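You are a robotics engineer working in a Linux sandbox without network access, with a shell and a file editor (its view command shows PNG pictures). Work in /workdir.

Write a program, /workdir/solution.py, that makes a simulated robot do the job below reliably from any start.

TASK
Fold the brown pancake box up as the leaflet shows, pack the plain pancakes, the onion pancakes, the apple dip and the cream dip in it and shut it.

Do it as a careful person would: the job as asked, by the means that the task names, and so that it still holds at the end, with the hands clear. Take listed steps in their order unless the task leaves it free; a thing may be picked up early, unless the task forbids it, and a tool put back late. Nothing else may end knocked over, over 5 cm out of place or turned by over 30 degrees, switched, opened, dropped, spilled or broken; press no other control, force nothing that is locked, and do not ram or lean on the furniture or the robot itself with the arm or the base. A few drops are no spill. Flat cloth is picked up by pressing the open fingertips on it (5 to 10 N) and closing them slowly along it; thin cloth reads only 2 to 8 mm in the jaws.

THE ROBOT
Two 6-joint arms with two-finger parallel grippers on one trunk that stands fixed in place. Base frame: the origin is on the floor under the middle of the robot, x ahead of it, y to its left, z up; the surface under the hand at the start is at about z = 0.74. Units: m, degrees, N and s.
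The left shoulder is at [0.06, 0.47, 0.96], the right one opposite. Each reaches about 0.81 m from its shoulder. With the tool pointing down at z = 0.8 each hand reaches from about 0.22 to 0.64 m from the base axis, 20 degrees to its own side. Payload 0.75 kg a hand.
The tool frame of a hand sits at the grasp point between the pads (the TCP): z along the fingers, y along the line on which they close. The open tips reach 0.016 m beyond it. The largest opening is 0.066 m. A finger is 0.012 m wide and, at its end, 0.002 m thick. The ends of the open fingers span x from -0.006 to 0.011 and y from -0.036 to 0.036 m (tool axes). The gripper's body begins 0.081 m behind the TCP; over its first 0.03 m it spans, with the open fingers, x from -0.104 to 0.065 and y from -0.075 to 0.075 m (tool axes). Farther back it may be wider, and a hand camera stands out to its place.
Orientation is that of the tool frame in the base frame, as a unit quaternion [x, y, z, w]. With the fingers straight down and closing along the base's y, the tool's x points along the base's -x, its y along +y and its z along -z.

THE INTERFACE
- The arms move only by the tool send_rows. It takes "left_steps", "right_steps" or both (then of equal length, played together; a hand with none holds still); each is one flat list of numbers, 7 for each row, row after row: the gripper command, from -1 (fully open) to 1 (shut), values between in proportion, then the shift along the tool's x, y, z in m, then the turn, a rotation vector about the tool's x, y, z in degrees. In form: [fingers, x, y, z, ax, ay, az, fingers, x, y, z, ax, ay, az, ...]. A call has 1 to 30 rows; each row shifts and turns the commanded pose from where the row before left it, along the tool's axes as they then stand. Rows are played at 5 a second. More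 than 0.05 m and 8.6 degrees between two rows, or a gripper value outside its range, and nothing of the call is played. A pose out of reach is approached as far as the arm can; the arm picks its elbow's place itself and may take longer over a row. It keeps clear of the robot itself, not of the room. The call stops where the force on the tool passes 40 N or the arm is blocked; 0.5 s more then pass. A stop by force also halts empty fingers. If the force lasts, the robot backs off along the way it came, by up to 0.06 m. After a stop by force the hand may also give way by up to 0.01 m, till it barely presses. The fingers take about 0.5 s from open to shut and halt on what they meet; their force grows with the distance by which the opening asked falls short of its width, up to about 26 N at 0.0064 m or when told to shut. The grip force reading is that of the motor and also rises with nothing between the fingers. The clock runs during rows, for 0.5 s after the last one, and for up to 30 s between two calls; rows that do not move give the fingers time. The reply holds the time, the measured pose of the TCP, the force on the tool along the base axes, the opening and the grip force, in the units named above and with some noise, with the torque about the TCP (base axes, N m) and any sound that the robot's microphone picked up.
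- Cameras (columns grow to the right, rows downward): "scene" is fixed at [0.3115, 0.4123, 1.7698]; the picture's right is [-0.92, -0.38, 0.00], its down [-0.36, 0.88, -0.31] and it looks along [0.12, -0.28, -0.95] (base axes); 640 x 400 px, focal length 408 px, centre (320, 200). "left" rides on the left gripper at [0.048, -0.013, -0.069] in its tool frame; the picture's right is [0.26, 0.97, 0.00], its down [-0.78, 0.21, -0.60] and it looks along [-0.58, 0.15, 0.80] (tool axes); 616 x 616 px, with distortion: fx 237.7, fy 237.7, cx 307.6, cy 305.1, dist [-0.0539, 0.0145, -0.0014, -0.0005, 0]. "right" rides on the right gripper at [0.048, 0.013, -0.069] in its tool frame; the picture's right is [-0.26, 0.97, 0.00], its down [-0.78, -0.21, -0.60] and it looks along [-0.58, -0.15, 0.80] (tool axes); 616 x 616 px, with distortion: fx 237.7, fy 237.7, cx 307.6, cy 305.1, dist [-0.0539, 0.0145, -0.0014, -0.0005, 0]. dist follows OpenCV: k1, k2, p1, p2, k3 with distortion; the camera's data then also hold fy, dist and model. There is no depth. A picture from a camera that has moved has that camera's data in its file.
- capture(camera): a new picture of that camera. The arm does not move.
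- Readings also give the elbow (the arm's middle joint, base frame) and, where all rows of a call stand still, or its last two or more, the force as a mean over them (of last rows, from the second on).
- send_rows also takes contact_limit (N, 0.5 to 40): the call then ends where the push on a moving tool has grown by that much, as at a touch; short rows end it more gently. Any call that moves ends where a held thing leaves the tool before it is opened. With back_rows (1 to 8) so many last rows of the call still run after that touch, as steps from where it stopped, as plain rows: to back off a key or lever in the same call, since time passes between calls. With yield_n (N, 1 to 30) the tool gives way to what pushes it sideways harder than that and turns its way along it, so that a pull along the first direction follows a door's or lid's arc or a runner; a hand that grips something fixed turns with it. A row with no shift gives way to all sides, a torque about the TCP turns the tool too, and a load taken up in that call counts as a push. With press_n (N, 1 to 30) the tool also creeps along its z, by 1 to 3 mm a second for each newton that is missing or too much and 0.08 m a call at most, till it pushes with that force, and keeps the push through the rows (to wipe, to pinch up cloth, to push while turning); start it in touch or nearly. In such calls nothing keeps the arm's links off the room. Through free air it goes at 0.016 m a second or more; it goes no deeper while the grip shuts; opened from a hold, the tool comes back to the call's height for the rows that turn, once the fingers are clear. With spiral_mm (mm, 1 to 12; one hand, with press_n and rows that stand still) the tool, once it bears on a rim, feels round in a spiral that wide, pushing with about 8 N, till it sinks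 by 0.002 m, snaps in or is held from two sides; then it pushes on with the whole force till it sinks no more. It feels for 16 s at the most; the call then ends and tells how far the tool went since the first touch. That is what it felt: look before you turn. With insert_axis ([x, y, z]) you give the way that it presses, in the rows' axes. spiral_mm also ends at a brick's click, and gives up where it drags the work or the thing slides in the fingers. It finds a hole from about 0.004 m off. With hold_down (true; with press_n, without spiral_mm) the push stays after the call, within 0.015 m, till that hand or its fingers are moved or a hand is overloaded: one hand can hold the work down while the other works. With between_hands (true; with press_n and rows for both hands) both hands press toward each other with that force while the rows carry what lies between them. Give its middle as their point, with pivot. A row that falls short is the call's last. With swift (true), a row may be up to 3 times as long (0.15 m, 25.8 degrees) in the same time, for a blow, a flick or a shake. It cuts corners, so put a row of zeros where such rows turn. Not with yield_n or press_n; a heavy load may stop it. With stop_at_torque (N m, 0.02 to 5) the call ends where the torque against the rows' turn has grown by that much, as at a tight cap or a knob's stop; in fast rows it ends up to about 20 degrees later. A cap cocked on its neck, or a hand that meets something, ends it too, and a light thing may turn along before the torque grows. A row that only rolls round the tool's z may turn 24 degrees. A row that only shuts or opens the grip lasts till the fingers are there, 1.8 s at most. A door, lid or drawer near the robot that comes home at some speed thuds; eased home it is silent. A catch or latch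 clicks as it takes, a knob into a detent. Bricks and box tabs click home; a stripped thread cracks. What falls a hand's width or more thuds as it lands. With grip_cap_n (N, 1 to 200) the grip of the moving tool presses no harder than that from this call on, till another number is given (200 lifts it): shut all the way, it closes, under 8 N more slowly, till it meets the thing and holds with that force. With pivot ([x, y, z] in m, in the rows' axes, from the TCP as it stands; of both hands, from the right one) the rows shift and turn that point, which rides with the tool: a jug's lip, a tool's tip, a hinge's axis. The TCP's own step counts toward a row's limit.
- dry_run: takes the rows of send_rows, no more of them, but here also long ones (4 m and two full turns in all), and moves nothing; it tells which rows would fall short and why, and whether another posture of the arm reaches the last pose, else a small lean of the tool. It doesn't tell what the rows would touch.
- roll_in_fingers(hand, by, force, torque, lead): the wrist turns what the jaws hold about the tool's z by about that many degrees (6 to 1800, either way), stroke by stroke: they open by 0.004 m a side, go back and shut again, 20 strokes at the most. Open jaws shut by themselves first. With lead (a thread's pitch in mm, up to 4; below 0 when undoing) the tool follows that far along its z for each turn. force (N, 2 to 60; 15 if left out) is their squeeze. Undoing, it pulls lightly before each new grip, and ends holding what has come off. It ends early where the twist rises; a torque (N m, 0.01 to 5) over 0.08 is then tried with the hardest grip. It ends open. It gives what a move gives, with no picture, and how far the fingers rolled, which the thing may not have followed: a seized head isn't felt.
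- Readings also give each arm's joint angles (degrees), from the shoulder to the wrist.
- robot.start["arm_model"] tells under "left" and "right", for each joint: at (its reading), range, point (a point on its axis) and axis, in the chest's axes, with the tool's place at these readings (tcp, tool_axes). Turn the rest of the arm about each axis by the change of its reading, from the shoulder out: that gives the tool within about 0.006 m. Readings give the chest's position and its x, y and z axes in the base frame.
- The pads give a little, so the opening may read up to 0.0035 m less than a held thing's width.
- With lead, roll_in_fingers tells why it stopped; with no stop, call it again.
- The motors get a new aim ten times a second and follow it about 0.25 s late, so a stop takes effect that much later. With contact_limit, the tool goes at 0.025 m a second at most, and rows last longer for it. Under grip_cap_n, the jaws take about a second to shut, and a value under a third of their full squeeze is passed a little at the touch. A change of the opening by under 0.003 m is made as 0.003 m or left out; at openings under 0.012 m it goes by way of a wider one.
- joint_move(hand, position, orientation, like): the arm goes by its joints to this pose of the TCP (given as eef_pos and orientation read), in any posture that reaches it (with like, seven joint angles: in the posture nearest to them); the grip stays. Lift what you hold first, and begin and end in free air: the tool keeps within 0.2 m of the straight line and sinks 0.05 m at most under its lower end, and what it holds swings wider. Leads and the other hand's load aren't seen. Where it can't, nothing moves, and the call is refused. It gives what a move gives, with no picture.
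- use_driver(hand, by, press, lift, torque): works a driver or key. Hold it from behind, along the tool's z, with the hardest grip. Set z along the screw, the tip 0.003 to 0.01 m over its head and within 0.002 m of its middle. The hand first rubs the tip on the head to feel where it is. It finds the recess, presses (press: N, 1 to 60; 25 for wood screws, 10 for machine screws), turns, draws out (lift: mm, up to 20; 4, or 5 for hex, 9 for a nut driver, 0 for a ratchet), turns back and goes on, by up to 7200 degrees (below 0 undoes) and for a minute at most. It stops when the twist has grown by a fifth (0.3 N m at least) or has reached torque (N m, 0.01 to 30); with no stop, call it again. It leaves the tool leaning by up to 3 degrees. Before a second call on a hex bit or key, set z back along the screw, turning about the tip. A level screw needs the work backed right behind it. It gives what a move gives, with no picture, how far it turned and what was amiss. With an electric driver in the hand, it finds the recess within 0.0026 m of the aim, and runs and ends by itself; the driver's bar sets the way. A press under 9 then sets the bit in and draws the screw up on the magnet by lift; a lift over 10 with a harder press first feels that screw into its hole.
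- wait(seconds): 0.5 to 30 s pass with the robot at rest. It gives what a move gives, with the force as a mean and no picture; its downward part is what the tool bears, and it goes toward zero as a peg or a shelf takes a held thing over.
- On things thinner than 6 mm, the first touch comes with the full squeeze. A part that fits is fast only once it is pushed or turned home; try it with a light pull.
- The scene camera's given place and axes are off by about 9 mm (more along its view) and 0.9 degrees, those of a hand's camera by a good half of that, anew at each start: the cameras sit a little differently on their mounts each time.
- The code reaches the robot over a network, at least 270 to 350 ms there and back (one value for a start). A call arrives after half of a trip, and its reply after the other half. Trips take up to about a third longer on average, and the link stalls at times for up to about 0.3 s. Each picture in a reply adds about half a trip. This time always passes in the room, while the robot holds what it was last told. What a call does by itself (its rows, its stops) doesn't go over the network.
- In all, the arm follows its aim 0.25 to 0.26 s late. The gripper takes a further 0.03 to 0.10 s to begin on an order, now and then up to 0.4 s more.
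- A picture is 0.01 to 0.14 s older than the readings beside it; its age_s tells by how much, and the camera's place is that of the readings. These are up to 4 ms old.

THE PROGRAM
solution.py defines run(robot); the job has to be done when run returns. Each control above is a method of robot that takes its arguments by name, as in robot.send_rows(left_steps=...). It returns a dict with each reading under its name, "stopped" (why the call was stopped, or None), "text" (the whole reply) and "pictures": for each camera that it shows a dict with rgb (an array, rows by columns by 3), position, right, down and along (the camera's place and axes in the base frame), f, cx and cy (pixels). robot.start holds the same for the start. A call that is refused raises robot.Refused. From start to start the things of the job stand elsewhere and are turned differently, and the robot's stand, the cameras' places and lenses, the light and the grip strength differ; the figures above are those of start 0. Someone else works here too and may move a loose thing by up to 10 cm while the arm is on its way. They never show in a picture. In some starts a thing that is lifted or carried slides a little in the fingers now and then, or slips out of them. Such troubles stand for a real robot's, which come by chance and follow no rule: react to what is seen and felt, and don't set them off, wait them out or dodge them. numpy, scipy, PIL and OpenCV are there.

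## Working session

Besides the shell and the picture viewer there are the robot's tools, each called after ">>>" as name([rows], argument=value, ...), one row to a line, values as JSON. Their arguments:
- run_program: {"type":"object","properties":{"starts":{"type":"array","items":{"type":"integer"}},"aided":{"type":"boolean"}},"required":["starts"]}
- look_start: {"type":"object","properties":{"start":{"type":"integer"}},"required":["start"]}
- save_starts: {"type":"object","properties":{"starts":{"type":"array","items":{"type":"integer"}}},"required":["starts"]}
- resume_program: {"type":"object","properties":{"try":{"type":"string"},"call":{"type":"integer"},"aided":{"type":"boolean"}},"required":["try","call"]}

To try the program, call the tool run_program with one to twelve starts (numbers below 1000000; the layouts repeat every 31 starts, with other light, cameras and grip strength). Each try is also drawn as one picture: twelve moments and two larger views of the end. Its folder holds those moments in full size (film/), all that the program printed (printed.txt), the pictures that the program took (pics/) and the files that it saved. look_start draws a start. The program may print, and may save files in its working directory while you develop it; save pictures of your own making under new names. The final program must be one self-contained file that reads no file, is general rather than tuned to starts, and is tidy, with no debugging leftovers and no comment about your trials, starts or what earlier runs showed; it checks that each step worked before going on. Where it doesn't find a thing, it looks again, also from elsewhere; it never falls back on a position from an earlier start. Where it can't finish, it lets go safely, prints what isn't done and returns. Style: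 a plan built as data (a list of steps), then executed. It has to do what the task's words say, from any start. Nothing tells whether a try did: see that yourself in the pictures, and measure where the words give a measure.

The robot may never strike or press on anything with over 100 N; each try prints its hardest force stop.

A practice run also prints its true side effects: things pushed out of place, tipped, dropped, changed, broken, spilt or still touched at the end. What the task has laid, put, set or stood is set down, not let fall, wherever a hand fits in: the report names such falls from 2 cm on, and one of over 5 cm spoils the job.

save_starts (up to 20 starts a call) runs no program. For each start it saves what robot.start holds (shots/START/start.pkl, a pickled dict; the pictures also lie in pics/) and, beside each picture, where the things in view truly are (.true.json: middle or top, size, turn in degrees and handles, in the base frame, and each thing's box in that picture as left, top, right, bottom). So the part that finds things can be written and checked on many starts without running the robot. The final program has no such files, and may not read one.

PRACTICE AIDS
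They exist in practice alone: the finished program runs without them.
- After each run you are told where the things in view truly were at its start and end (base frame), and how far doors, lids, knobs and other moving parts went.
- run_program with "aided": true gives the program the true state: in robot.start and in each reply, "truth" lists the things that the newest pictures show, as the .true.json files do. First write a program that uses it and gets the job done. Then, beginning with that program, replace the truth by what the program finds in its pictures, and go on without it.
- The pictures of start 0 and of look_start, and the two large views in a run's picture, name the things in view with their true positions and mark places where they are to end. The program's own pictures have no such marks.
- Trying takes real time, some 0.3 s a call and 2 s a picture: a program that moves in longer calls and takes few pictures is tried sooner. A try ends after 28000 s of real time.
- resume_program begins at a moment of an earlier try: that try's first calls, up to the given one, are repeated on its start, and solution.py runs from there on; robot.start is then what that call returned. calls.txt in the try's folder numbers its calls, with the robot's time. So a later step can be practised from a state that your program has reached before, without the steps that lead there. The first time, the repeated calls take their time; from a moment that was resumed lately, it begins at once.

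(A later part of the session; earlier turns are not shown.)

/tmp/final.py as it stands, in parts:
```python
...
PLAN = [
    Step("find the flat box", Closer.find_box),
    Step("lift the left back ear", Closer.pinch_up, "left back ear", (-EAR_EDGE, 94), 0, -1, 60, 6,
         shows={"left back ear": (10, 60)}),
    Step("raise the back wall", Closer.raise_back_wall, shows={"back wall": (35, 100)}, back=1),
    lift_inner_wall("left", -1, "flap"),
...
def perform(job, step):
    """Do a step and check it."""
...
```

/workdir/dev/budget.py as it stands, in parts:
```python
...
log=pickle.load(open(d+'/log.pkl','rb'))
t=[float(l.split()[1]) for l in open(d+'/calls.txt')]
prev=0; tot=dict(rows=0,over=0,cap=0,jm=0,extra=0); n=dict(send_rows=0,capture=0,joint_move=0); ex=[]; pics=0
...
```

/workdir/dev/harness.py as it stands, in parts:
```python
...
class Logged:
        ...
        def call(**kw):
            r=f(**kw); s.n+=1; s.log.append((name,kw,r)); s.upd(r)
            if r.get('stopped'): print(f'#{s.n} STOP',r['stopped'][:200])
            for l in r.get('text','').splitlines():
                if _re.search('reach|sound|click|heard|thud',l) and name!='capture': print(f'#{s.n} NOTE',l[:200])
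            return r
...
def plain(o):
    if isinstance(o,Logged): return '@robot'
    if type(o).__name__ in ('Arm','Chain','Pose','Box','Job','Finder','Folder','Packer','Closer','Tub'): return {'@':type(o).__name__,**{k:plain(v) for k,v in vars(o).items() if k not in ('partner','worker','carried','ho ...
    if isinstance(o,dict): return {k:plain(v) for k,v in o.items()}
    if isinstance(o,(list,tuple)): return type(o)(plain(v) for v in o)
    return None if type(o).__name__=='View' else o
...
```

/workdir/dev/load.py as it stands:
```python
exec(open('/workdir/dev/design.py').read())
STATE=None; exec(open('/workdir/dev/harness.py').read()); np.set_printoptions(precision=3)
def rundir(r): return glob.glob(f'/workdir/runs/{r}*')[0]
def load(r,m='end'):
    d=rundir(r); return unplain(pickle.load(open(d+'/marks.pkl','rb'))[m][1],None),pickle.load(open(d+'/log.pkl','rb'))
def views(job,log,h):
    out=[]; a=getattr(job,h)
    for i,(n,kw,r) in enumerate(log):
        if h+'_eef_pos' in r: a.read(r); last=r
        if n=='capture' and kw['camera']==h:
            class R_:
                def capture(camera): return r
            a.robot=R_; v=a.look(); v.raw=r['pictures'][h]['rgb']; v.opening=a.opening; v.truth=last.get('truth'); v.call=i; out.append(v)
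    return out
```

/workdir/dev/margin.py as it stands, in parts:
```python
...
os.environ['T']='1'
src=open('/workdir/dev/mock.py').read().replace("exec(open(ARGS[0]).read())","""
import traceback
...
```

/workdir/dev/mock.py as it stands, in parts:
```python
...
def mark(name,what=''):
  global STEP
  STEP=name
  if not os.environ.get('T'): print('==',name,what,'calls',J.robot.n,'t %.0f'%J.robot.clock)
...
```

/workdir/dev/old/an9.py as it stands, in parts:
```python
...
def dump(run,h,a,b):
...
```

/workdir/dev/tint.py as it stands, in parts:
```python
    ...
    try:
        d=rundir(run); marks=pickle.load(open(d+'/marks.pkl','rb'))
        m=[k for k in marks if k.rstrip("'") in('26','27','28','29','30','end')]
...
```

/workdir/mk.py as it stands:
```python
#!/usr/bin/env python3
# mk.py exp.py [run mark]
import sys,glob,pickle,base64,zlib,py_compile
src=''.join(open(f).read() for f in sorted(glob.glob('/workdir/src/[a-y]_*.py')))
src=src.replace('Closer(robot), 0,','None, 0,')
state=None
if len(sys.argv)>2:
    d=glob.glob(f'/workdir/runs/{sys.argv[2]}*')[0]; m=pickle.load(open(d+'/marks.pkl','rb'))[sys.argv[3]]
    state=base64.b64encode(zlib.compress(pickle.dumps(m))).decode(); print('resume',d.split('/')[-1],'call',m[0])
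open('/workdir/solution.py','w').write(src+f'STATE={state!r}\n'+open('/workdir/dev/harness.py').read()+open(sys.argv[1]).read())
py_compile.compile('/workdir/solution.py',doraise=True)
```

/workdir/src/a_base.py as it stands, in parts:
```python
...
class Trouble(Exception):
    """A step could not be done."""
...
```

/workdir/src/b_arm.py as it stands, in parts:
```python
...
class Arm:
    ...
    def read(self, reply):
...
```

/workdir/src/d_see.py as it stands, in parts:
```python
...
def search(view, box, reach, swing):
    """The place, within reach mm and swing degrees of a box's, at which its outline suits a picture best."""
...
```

```bash
cd /workdir && cat dev/mock.py; cat ex/early.py; cat dev/design.py | head -30; cat runs/075_start28/pics/344_left.json; cat src/c_box.py
```

```text
# mock.py exp.py start | run mark : kinematic dry run with clearance checks (perception stubbed)
import sys,io,contextlib,os
ARGS=sys.argv[1:]
exec(open('/workdir/dev/load.py').read())
class Refused(Exception): pass
class Mock:
    Refused=Refused
    def __init__(s,start):
        s.start=start; s.st={k:v for k,v in start.items() if k!='truth'}; s.st['text']=''; s.ch={h:Chain(start['arm_model'][h],np.array(start['chest position'])) for h in HANDS}
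        s.cmd={h:(np.array(s.st[h+'_eef_pos']),Rotation.from_quat(s.st[h+'_orientation']).as_matrix()) for h in HANDS}
        s.q={h:np.array(s.st[h+'_joint angles'])[MOVING_JOINTS] for h in HANDS}
    def put(s,h,p,R,like=None):
        q,m=s.ch[h].solve(p,R,s.q[h] if like is None else like)
        if m>0.002: print('MOCK: out of reach',h,p,m,q.round(0))
        if like is None and np.abs(q-s.q[h]).max()>22: print('MOCK: joint jump',h,s.q[h].round(0),q.round(0))
        s.q[h]=q; s.cmd[h]=(p,R); a=getattr(J,h); qq=a.q_goal if like is None else q; p,R=s.ch[h].pose(qq)
        s.st[h+'_eef_pos']=list(p); s.st[h+'_orientation']=list(Rotation.from_matrix(R).as_quat()); s.st[h+'_joint angles']=list(np.insert(qq,2,0))
    def send_rows(s,**kw):
        for h in s.ch:
            if h+'_steps' in kw:
                rows=np.reshape(kw[h+'_steps'],(-1,7)); assert len(rows)<=30
                for r in rows:
                    assert np.linalg.norm(r[1:4])<=0.05 and np.linalg.norm(r[4:])<=8.6,r
                    p,R=s.cmd[h]; s.put(h,p+R@r[1:4],R@from_rotvec(r[4:])); s.st[h+'_opening']=max((1-r[0])*0.033,0.0022)
        s.st['clock']+=0.8+0.2*len(rows); return dict(s.st)
    def joint_move(s,hand,position,orientation,like=None):
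        s.put(hand,np.array(position),Rotation.from_quat(orientation).as_matrix(),np.array(like)[MOVING_JOINTS]); return dict(s.st)
    def capture(s,camera): return dict(stopped=None,pictures=s.start['pictures'])
    def wait(s,seconds): return dict(s.st)
from scipy.spatial import cKDTree
STEP=''; LIM=float(os.environ.get('LIM',8)); WAY=None
def check(arm,items):
    worst={}; Q=[]; other=J.right if arm is J.left else J.left; O=cKDTree(arm_cloud(other.chain,other.name,other.q_goal,other.goal.gap)[0])
    for k,(box,gap,q) in enumerate(items):
        Q.append(q); W,tag=arm_cloud(arm.chain,arm.name,q,gap); c={}
        if box is not None:
            for n in PANELS:
                d=panel_dist(box,n,W)
                if not TRAVEL: d[tag=='tip']=99
                i=d.argmin(); c[n]=(d[i],tag[i])
            c.update({k_:v for k_,v in clear(arm.chain,arm.name,q,gap,box,PANELS).items() if k_ not in PANELS})
        d=O.query(W)[0]; c['arm']=(d.min()/MM-15,tag[d.argmin()])
        for n,v in c.items():
            if v[0]<worst.get(n,(LIM,))[0]: worst[n]=(*v,k)
    Q=np.array(Q); L=arm.chain.limits; m=min((Q-L[:,0]).min(),(L[:,1]-Q).min()); q5=np.abs(Q[:,4]).min()
    txt=' '.join(f'{n}:{v[0]:.0f}({v[1]}@{v[2]}/{len(items)})' for n,v in worst.items())+(f' LIMIT {m:.0f} {Q[np.minimum(Q-L[:,0],L[:,1]-Q).min(1).argmin()].round(0)}' if m<8 else '')+(f' Q5 {q5:.0f}' if q5<20 else '')+(f' ELBOW {Q[:,2].min():.0f}' if Q[:,2].min()<35 else '')
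    if txt and (not os.environ.get('T') or TRAVEL or 'guard' in txt or 'LIMIT' in txt):
        import traceback; fr=[f for f in traceback.extract_stack() if f.filename=='<string>' and f.name not in ('play','move','travel','steer','lead','check','play2','travel2','steer2','grip','<module>','main')]
        print('  !',STEP,arm.name[0],'/'.join(f'{f.name}:{f.lineno}' for f in fr[-2:]),txt)
_play=Arm.play; _steer=Folder.steer
def play2(self,track,**kw):
    if WAY is None: items=[(J.box,p.gap,q) for p,q in track]
    else:
        items=[]; k=0
        for p,q in track:
            items.append((WAY[min(k,len(WAY)-1)][0],p.gap,q))
            if k<len(WAY) and np.allclose(p.tcp,WAY[k][1].tcp,atol=1e-6) and np.allclose(p.axes,WAY[k][1].axes,atol=1e-6): k+=1
    if items and not os.environ.get("FAST"): check(self,items)
    return _play(self,track,**kw)
def steer2(self,way,*a,**kw):
    global WAY
    WAY=way
    try: return _steer(self,way,*a,**kw)
    finally: WAY=None
TRAVEL=False; _travel=Arm.travel
def travel2(*a,**k):
    global TRAVEL
    TRAVEL=True
    try: return _travel(*a,**k)
    finally: TRAVEL=False
Arm.travel=travel2; Arm.play=play2; Folder.steer=steer2
exec(open('/workdir/dev/stubs.py').read())
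def say(label,arm=None):
    if os.environ.get('V'): a=arm or J.left; print(label,a.q.round(0),J.box.local(a.point()).round(0))
def mark(name,what=''):
  global STEP
  STEP=name
  if not os.environ.get('T'): print('==',name,what,'calls',J.robot.n,'t %.0f'%J.robot.clock)
exec(open(ARGS[0]).read())
if len(ARGS)==3 and '_' in ARGS[1]:
    job,L=load(ARGS[1],ARGS[2]); n=NOW=int(ARGS[1].split('start')[1])%31; s0=L[0][2] if 'arm_model' in L[0][2] else pickle.load(open(f'/workdir/shots/{n}/start.pkl','rb')); del L; m=Mock(s0); R_=Logged(m,0); J=job; J.robot=R_
    for h in HANDS:
        a=getattr(J,h); a.robot=R_; m.q[h]=a.q.copy(); m.put(h,*a.aim)
    todo=[None]
else: todo=ARGS[1:]
for n in todo:
    if n is not None:
        n=NOW=int(n); print('start',n); R_=Logged(Mock(pickle.load(open(f'/workdir/shots/{n}/start.pkl','rb'))),0); J=TOP()(R_); J.box=STARTS[n]
        for h in HANDS: getattr(J,h).anchor(REST[h])
    try: main(J)
    except Trouble as e:
        import traceback; print('TROUBLE',e,[f'{f.name}:{f.lineno}' for f in traceback.extract_tb(e.__traceback__)][2:])
    mark('end')
def main(j):
    import os,io,contextlib
    for x,y,yaw in eval(os.environ['P']):
        for h in HANDS: getattr(j,h).anchor(REST[h])
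        j.box=Box(x,y,yaw); j.held=j.holder=None; out=io.StringIO(); res='ok'
        with contextlib.redirect_stdout(out):
            try:
                for p in viewpoints(j.near_box,SURVEYS['left']): j.left.travel(p)
                j.left.travel(REST['left'])
                for i in (1,2): perform(j,PLAN[i])
            except Trouble as e: res=str(e)
        print((x,y,yaw),res,*[l for l in out.getvalue().splitlines() if l.startswith('MOCK')][:1]); [print(l) for l in out.getvalue().splitlines() if l.startswith('  !')]
import glob,pickle,warnings,json,time,sys
warnings.filterwarnings('ignore')
for f in sorted(glob.glob('/workdir/src/[a-y]_*.py')): exec(open(f).read())
HANDS=('left','right'); exec(open('/workdir/dev/geom.py').read())
np.set_printoptions(precision=3,suppress=True,linewidth=200)
st=pickle.load(open('/workdir/shots/13/start.pkl','rb'))
CH={h:Chain(st['arm_model'][h],np.array(st['chest position'])) for h in HANDS}
def truth(n,cam='scene'): return {t['name']:t for t in json.load(open(f'/workdir/shots/{n}/pics/000_{cam}.true.json'))['things']}
def true_box(n):
    b=truth(n)['brown pancake box']; return Box(*b['centre'][:2],b['yaw'])
STARTS=[true_box(n) for n in range(20)]
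def all_truth(n): return {**truth(n,'left'),**truth(n,'right'),**truth(n)}
NAMES=['plain pancakes','onion pancakes','apple dip','cream dip']
{"position": [0.4106, 0.411, 0.955], "right": [-0.9362, -0.2975, 0.187], "down": [-0.3144, 0.9469, -0.067], "along": [-0.1571, -0.1215, -0.9801], "f": 237.7, "cx": 307.6, "cy": 305.1, "fy": 237.7, "dist": [-0.0539, 0.0145, -0.0014, -0.0005, 0], "model": "radial", "age_s": 0.048}# ---------------------------------------------------------------- the box

# Box axes: x along the long side, y toward the lid, z up; mm, from the middle of the floor, on the table.
CARD = 3.0
WALL_CREASE, EAR_CREASE, SIDE_CREASE, RIM_CREASE, INNER_CREASE = 69.0, 100.0, 103.3, 166.3, 173.2
LID_CREASE, WING_CREASE, TUCK_CREASE = 131.7, 92.5, 266.3
WALL_EDGE, EAR_EDGE, TUCK_EDGE = 131.0, 165.2, 324.0
SIDES = {"left": -1, "right": 1}


def both_sides(half):
    return half + [(-x, y) for x, y in reversed(half)]


def blank_panels():
    """Each panel's parent, the way from its crease to its far edge, its crease's distance and its flat outline."""
    panels = {
        "floor": (None, None, 0, both_sides([(SIDE_CREASE, -69), (SIDE_CREASE, 69)])),
        "front wall": ("floor", (0, -1), WALL_CREASE,
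                       both_sides([(2, -121), (8, -124.5), (11, -131), (100, -131), (100, -69)])),
        "back wall": ("floor", (0, 1), WALL_CREASE, both_sides([(100, 69), (100, LID_CREASE)])),
        "lid": ("back wall", (0, 1), LID_CREASE, both_sides([(92.5, LID_CREASE), (92.5, TUCK_CREASE)])),
        "tuck": ("lid", (0, 1), TUCK_CREASE,
                 both_sides([(88.3, TUCK_CREASE), (88.3, 304), (83.5, 315.5), (75, 322), (65, TUCK_EDGE)])),
    }
    ear = [(100, 71), (162, 71), (165.2, 75), (165.2, 114), (140.5, 126.6), (100, 129.7)]
    inner = [(173.2, 66), (235, 63), (235, 50), (237.7, 47), (237.7, 25), (235, 22)]
    wing = [(92.5, 133), (99, 134.8), (111, 141), (122, 150.5), (134, 167), (146.8, 190), (146.8, 241.3), (92.5, 260.5)]
    for side, s in SIDES.items():
        for name, parent, crease, outline in [
            ("front ear", "front wall", EAR_CREASE, [(x, -y) for x, y in ear]),
            ("back ear", "back wall", EAR_CREASE, ear),
            ("outer", "floor", SIDE_CREASE, [(103.3, -69), (166.3, -69), (166.3, 69), (103.3, 69)]),
            ("rim", side + " outer", RIM_CREASE, [(166.3, -66), (173.2, -66), (173.2, 66), (166.3, 66)]),
            ("inner", side + " rim", INNER_CREASE, inner + [(x, -y) for x, y in reversed(inner)]),
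            ("wing", "lid", WING_CREASE, wing),
        ]:
            panels[f"{side} {name}"] = (parent, (s, 0), crease, [(s * x, y) for x, y in outline])
    return panels


PANELS = blank_panels()


class Box:
    """Where the box stands and how far each panel is folded. With mirror -1 its right end is called the left one."""

    def __init__(self, x, y, yaw, folds=None, mirror=1):
        self.x, self.y, self.yaw, self.mirror = x, y, yaw, mirror
        self.folds = dict(folds or dict.fromkeys(PANELS, 0.0))

    def but(self, folds=(), **changes):
        return Box(**{**vars(self), **changes, "folds": {**self.folds, **dict(folds)}})

    def mirrored(self):
        other = {"left": "right", "right": "left"}
        folds = {" ".join(other.get(word, word) for word in name.split()): fold for name, fold in self.folds.items()}
        return self.but(folds, mirror=-self.mirror)

    @property
    def loose_walls(self):
        """The long walls that have been raised, so long as no end wall holds them."""
        held = any(self.folds[side + " outer"] > 80 for side in SIDES)
        return [wall for wall in ("front wall", "back wall") if self.folds[wall] > 10 and not held]

    @property
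    def axes(self):
        return turn(UP, self.yaw) * [self.mirror, 1, 1]

    def at(self, x, y, z=0.0):
        return np.array([self.x, self.y, TABLE]) + self.axes @ [x, y, z] * MM

    def shifted(self, x, y):
        return self.but(x=self.at(x, y)[0], y=self.at(x, y)[1])

    def local(self, point):
        return (np.asarray(point) - self.at(0, 0)) @ self.axes / MM

    def pointing(self, *angles, **more):
        return self.axes @ pointing(*angles, **more)

    def placing(self, name):
        """The turn and shift that take a panel's flat coordinates, in m, to the base frame."""
        parent, outward, crease, _ = PANELS[name]
        if parent is None:
            return self.axes, self.at(0, 0)
        R, t = self.placing(parent)
        hinge = np.array([*np.multiply(outward, crease), CARD / 2]) * MM
        fold = turn(np.cross([*outward, 0], UP), self.folds[name])
        return R @ fold, t + R @ (hinge - fold @ hinge)

    def on(self, name, x, y, z=CARD / 2):
        R, t = self.placing(name)
        return R @ [x, y, z] * MM + t

    def carry(self, name, pose):
        """A pose given in a panel's flat coordinates, as it lies with the panel folded."""
        R, t = self.placing(name)
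        return pose.but(place=R @ pose.place + t, axes=R @ pose.axes)

    def toward(self, other, step=8.0, degrees=4.0):
        """States on the way to another, this one left out."""
        angles = [other.yaw - self.yaw] + [other.folds[name] - self.folds[name] for name in PANELS]
        n = max(1, int(np.ceil(max(np.hypot(other.x - self.x, other.y - self.y) / (step * MM),
                                   np.abs(angles).max() / degrees))))
        return [Box(self.x + (other.x - self.x) * k, self.y + (other.y - self.y) * k, self.yaw + angles[0] * k,
                    {name: self.folds[name] + angle * k for name, angle in zip(PANELS, angles[1:])}, self.mirror)
                for k in np.arange(1, n + 1) / n]

    def outline(self, name, z=CARD / 2):
        R, t = self.placing(name)
        flat = np.array(PANELS[name][3], float)
        return np.c_[flat, np.full(len(flat), z)] * MM @ R.T + t
```

>>> save_starts(starts=[28])

```text
shots/28: start.pkl, pics/000_scene.true.json, pics/000_right.true.json, pics/000_left.true.json
```

```bash
cd /workdir && cat dev/stubs.py
```

```text
Finder.locate=lambda *a,**k: True
def search(v,box,*a): return box,1
def _found(s): s.calibrated=True
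PLAN[0].action=_found
Arm.look=lambda s: None
_req=require
def require(c,why,*k):
    if not c and not re.search('slipped|missed|stands at|click|come down',why): raise Trouble(why)
WORLD={}
_put=Packer.put
def put2(s,arm,name,foot,*a): _put(s,arm,name,foot,*a); WORLD[name]=foot
Packer.put=put2
def find_tubs(v,near,half):
    if not WORLD: T=all_truth(NOW); WORLD.update({k:np.array([*T[k]['centre'][:2],0.744]) for k in NAMES if k in T})
    return {k:p for k,p in WORLD.items() if np.abs(p-near).max()<half*MM}
```

```bash
cd /workdir && cat > dev/replay.py <<'E'
# replay.py run last_step mark:call... : rebuilds marks.pkl of a final-build run from its pictures
import sys,os
ARGS=sys.argv[1:]
src=open('/workdir/dev/mock.py').read()
head=src[:src.index('from scipy.spatial import cKDTree')].replace('ARGS=sys.argv[1:]','')
exec(head)
from PIL import Image
d=rundir(ARGS[0]); n=int(d.split('start')[1]); files=sorted(f for f in glob.glob(d+'/pics/*.png') if '/000_' not in f)
caps=[int(l.split()[0]) for l in open(d+'/calls.txt') if 'capture' in l]
class Replay(Mock):
    k=0
    def capture(s,camera):
        f=files[s.k]; s.k+=1; assert camera in f.split('/')[-1],(camera,f)
        p=json.load(open(f[:-3]+'json')); p['rgb']=np.array(Image.open(f).convert('RGB')); s.last=caps[s.k-1]; return dict(stopped=None,pictures={camera:p})
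_req=require
def require(c,why,*k):
    if not c and not re.search('slipped|missed|click|come down',why): raise Trouble(why)
def say(label,arm=None): pass
M=Replay(pickle.load(open(f'/workdir/shots/{n}/start.pkl','rb'))); M.last=0; J=TOP()(Logged(M,0))
for i in range(int(ARGS[1])+1):
    J.next=i; J.left.unsure=True if i else False; MARKS[str(i)]=(M.last,plain(J)); J.left.unsure=False
    print('==',i,PLAN[i].what,'last capture',M.last,flush=True)
    if i<int(ARGS[1]): perform(J,PLAN[i])
pickle.dump(MARKS,open(d+'/marks.pkl','wb'))
E
time python3 dev/replay.py 075_start28 23 2>&1 | cut -c1-170
```

```text
== 0 find the flat box last capture 0
calib [ -0.138   0.08   -0.243   0.49    0.156  -1.84   -1.308  -1.36   -7.649 -11.47   -0.06    0.15    0.157  -4.489  -3.46   -3.069] 1688
left agree [0.94  0.963 0.945 0.962 0.927 0.978 0.986 0.886] box 0.34643582003391227 0.23347321442378774 -75.06914880894661
calib [ 0.266  0.118  0.01  -2.2   -0.584  1.289 -1.509  2.566  1.223 -2.241 -0.163  0.233  0.029 13.597 -8.019 -0.367] 1455
right agree [0.991 0.905 0.921 0.984 0.991 0.92 ] box 0.3523855896685361 0.23310148667336983 -75.43572551783843
twist 0.36657670889182725 shift [-1.445 -1.484  0.   ]
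== 1 lift the left back ear last capture 34
  fit [ 0.6 -0.6  0.1] 94 agree 0.94
  fit [ 1.5  2.7 -0.2] 461 agree 0.99 left back ear 24
== 2 raise the back wall last capture 50
  fit [-7.2 -5.2 -2.2] 243 agree 0.98 back wall 54
== 3 lift the left inner wall last capture 71
  fit [1.1 0.4 0.3] 67 agree 0.98 back wall 56
  fit [-1.5  2.2 -0.2] 229 agree 0.99 left inner 23 back wall 53
== 4 lift the front wall last capture 84
  fit [0.4 1.2 0.4] 77 agree 0.99 back wall 54
  fit [-2.7 -1.5 -0.4] 219 agree 0.99 front wall 20 back wall 54
== 5 raise the front wall last capture 97
  fit [ 7.8 -0.1 -1.6] 191 agree 0.99 front wall 64 back wall 53
== 6 crease the front wall last capture 109
  fit [-0.  -0.1  0. ] 216 agree 0.98 front wall 90 left front ear -17 back wall 53
== 7 crease the back wall last capture 128
  fit [-4.2  0.3  1. ] 235 agree 0.97 back wall 87 left back ear -13 front wall 90
  fit [-3.4  0.6  0.9] 240 agree 1.00 back wall 91 left back ear -24 front wall 91
== 8 swing in the left back ear last capture 157
== 9 swing in the left front ear last capture 157
  fit [ 0.5  0.3 -0. ] 237 agree 1.00 left back ear 88 left front ear 92 front wall 84 back wall 83
== 10 square the left back ear last capture 175
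== 11 square the left front ear last capture 175
== 12 stand the long walls upright for the left end last capture 175
  fit [ 0.1 -0.4 -0.1] 218 agree 0.99 front wall 90 back wall 90
== 13 raise the left outer wall last capture 206
== 14 roll the left inner wall down last capture 206
== 15 press the left tabs home last capture 206
== 16 turn the box round last capture 206
  fit [ 2.2  1.1 -0.9] 170 agree 0.95
  fit [-2.8 -1.8  0.6] 228 agree 0.97 left back ear -25 left front ear -17
== 17 lift the right inner wall last capture 260
  fit [-0.6  0.1 -0.1] 36 agree 1.00
  fit [ 0.5  2.4 -0.1] 191 agree 0.97 left inner 24
== 18 swing in the right back ear last capture 276
== 19 swing in the right front ear last capture 276
  fit [-0.4 -0.2 -0. ] 193 agree 0.97 left back ear 89 left front ear 88
== 20 square the right back ear last capture 294
== 21 square the right front ear last capture 294
== 22 stand the long walls upright for the right end last capture 294
== 23 raise the right outer wall last capture 294
real	0m41.017s
user	0m40.495s
sys	0m0.422s
```

```bash
cd /workdir && sed -i 's/J.left.unsure=True if i else False; //; s/; J.left.unsure=False$//' dev/replay.py && python3 - <<'E'
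import pickle
p='/workdir/runs/075_start28/marks.pkl'; M=pickle.load(open(p,'rb'))
for k,(n,j) in M.items(): j['left']['unsure']=False
pickle.dump(M,open(p,'wb')); print(M['20'][0],M['20'][1]['held'],M['20'][1]['right']['unsure'])
E
cat > ex/side.py <<'E'
def main(j):
    for i in range(j.next,26):
        j.next=i; mark(str(i),PLAN[i].what); perform(j,PLAN[i])
E
./mk.py ex/side.py 075_start28 20
```

```text
294 wall False
resume 075_start28 call 294
```

>>> resume_program(try="075_start28", call=294, aided=true)

```text
start 28: the program ran to its end; ended at 908 s after 43 calls; force stops 0; side effects: cake box left roll is still touched; picture: runs/077_start28/film.png
truly, at the start (base frame, m): brown pancake box middle [0.346, 0.234, 0.741], turned -75.0 degrees; plain pancakes middle [0.484, -0.118, 0.757], turned -116.0 degrees; brown pancake box inside top [0.35, 0.235, 0.743], turned -75.0 degrees; onion pancakes middle [0.362, -0.15, 0.757], turned -116.0 degrees; apple dip middle [0.448, -0.192, 0.757], turned -116.0 degrees; cream dip middle [0.398, -0.076, 0.757], turned -116.0 degrees; brown pancake box right outer wall middle [0.381, 0.104, 0.741], turned to 0.0 degrees (shut 90.0, open 0.0); brown pancake box back wall middle [0.443, 0.261, 0.741], turned to -0.0 degrees (shut 90.0, open 0.0); brown pancake box right back ear middle [0.476, 0.134, 0.741], turned to 0.0 degrees (shut 90.0, open 0.0); brown pancake box front wall middle [0.249, 0.208, 0.741], turned to 0.0 degrees (shut 90.0, open 0.0); brown pancake box right wall top middle [0.39, 0.07, 0.741], turned to 0.0 degrees (shut 90.0, open 0.0); brown pancake box right front ear middle [0.284, 0.082, 0.741], turned to -0.0 degrees (shut 90.0, open 0.0); brown pancake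 box right inner wall middle [0.399, 0.037, 0.741], turned to 0.0 degrees (shut 90.0, open 0.0); brown pancake box left outer wall middle [0.311, 0.365, 0.741], turned to 0.0 degrees (shut 90.0, open 0.0); brown pancake box lid middle [0.539, 0.286, 0.741], turned to 0.0 degrees (shut 90.0, open 0.0); brown pancake box left back ear middle [0.408, 0.387, 0.741], turned to 0.0 degrees (shut 90.0, open 0.0)
truly, at the end (base frame, m): brown pancake box middle [0.401, 0.187, 0.741], turned 95.0 degrees; plain pancakes middle [0.484, -0.118, 0.757], turned -116.0 degrees; brown pancake box inside top [0.397, 0.187, 0.743], turned 95.0 degrees; onion pancakes middle [0.362, -0.15, 0.757], turned -116.0 degrees; apple dip middle [0.448, -0.192, 0.757], turned -116.0 degrees; cream dip middle [0.398, -0.076, 0.757], turned -116.0 degrees; brown pancake box left wall top middle [0.41, 0.087, 0.804], turned to 94.9 degrees (shut 90.0, open 0.0); brown pancake box left inner wall middle [0.41, 0.091, 0.773], turned to 85.0 degrees (shut 90.0, open 0.0); brown pancake box left outer wall middle [0.411, 0.084, 0.773], turned to 89.7 degrees (shut 90.0, open 0.0); brown pancake box left front ear middle [0.447, 0.091, 0.771], turned to 89.6 degrees (shut 90.0, open 0.0); brown pancake box left back ear middle [0.372, 0.084, 0.772], turned to 89.6 degrees (shut 90.0, open 0.0); brown pancake box left lid wing middle [0.342, 0.065, 0.874], turned to 1.0 degrees (shut 90.0, open 0.0); brown pancake box front wall middle [0.469, 0.194, 0.773], turned to 91.2 degrees (shut 90.0, open 0.0); brown pancake box right inner wall middle [0.386, 0.343, 0.79], turned to 50.7 degrees (shut 90.0, open 0.0); brown pancake box back wall middle [0.332, 0.18, 0.773], turned to 89.0 degrees (shut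 90.0, open 0.0); brown pancake box right wall top middle [0.385, 0.353, 0.759], turned to 47.6 degrees (shut 90.0, open 0.0)
truly, parts that move: brown pancake box right outer wall turns from 90 (shut) to 0 (open) degrees: 0 at the start, -2.5 to 90.4 on the way, 12.8 at the end; brown pancake box back wall turns from 90 (shut) to 0 (open) degrees: -0 at the start, -0.2 to 153.7 on the way, 89 at the end; brown pancake box right back ear turns from 90 (shut) to 0 (open) degrees: 0 at the start, -28.4 to 160.4 on the way, 89.3 at the end; brown pancake box front wall turns from 90 (shut) to 0 (open) degrees: 0 at the start, 0 to 151.3 on the way, 91.2 at the end; brown pancake box right wall top turns from 90 (shut) to 0 (open) degrees: 0 at the start, -0.3 to 94.2 on the way, 47.6 at the end; brown pancake box right front ear turns from 90 (shut) to 0 (open) degrees: -0 at the start, -37.6 to 166.1 on the way, 91.5 at the end; brown pancake box right inner wall turns from 90 (shut) to 0 (open) degrees: 0 at the start, 0 to 83.6 on the way, 50.7 at the end; brown pancake box left outer wall turns from 90 (shut) to 0 (open) degrees: 0 at the start, -0.3 to 90.4 on the way, 89.7 at the end
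,61) e(-0.7,-0.1,-0.6) F(-3,-5,10) op0.0 | d(-2,-1,-0) bw~89 fw~89 lbe=90 lfe=90 liw=85 low=90 lwt=95 rbe=90 rfe=91 riw=32 row=90 rwt=94
#316 off l(-121,-18,100) e(-0.6,2.3,0.2) F(1,-5,-8) op0.0 | d(-2,-1,-0) bw~89 fw~89 lbe=90 lfe=90 liw=85 low=90 lwt=95 rfe=91 riw=33 row=39 rwt=51
== 24 roll the right inner wall down #316 t=861 d(-2,-1,-0) bw~89 fw~89 lbe=90 lfe=90 liw=85 low=90 lwt=95 rfe=91 riw=33 row=39 rwt=51
#319 rolled l(-63,-17,30) e(2.9,3.3,0.9) F(-6,10,4) op44.7 | d(-2,-1,-0) bw~89 fw~89 lbe=90 lfe=90 liw=85 low=90 lwt=95 rbe=89 rfe=91 riw=78 row=11 rwt=68
#320 low l(-74,-17,20) e(3.1,3.2,1.0) F(-6,10,4) op41.7 | d(-2,-1,-0) bw~89 fw~89 lbe=90 lfe=90 liw=85 low=90 lwt=95 rbe=89 rfe=91 riw=81 rwt=69
#321 closed l(-95,-19,25) e(0.3,1.0,-0.0) F(9,-11,-6) op22.4 | d(-2,-1,-0) bw~89 fw~89 lbe=90 lfe=90 liw=85 low=90 lwt=95 rbe=89 rfe=91 riw=53 row=13 rwt=50
#322 squeezed l(-94,-20,27) e(0.6,0.2,1.6) F(5,-7,-2) op7.7 | d(-2,-1,-0) bw~89 fw~89 lbe=90 lfe=90 liw=85 low=90 lwt=95 rbe=89 rfe=88 riw=53 row=13 rwt=50
#324 seated l(-99,-19,23) e(1.3,1.2,5.6) F(-1,3,15) op2.6 | d(-2,-1,-0) bw~89 fw~91 lbe=90 lfe=90 liw=85 low=90 lwt=95 rbe=89 rfe=93 riw=53 row=13 rwt=50
#326 off l(-100,-28,114) e(0.0,2.1,-1.5) F(2,-2,-6) op40.5 | d(-2,-1,-0) bw~89 fw=91 lbe=90 lfe=90 liw=85 low=90 lwt=95 rfe=92 riw=51
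== 25 press the right tabs home #326 t=887 d(-2,-1,-0) bw~89 fw=91 lbe=90 lfe=90 liw=85 low=90 lwt=95 rfe=92 riw=51
#330 press l(-100,-12,58) e(-2.2,3.0,-5.6) F(-4,4,13) op44.5 | d(-2,-1,-0) bw~89 fw~91 lbe=90 lfe=90 liw=85 low=90 lwt=95 rbe=89 rfe=92 riw=51 row=13 rwt=48
#331 press l(-100,-12,58) e(-2.2,2.9,-5.6) F(-1,2,17) op44.4 | d(-2,-1,-0) bw~89 fw~91 lbe=90 lfe=90 liw=85 low=90 lwt=95 rbe=89 rfe=92 riw=51 row=13 rwt=48
#332 press l(-100,-12,58) e(-2.3,2.9,-5.6) F(-3,5,18) op44.4 | d(-2,-1,-0) bw~89 fw~91 lbe=90 lfe=90 liw=85 low=90 lwt=95 rbe=89 rfe=92 riw=51 row=13 rwt=48
#333 press l(-100,-12,58) e(-2.3,2.8,-5.7) F(-0,0,24) op44.2 | d(-2,-1,-0) bw~89 fw~91 lbe=90 lfe=90 liw=85 low=90 lwt=95 rbe=89 rfe=92 riw=51 row=13 rwt=48
#334 press l(-100,-12,58) e(-2.3,2.8,-5.7) F(-3,5,24) op44.4 | d(-2,-1,-0) bw~89 fw~91 lbe=90 lfe=90 liw=85 low=90 lwt=95 rbe=89 rfe=92 riw=51 row=13 rwt=48
#335 press l(-100,-12,58) e(-2.2,2.7,-5.8) F(1,0,29) op44.0 | d(-2,-1,-0) bw~89 fw~91 lbe=90 lfe=90 liw=85 low=90 lwt=95 rbe=89 rfe=92 riw=51 row=13 rwt=48
TROUBLE the tabs did not click
== end  #337 t=908 d(-2,-1,-0) bw=89 fw=91 lbe=90 lfe=90 liw=85 low=90 lwt=95 riw=51 rwt=48
```

```bash
cd /workdir; cat runs/076*/printed.txt | cut -c1-200
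```

```text
cat: 'runs/076*/printed.txt': No such file or directory
```

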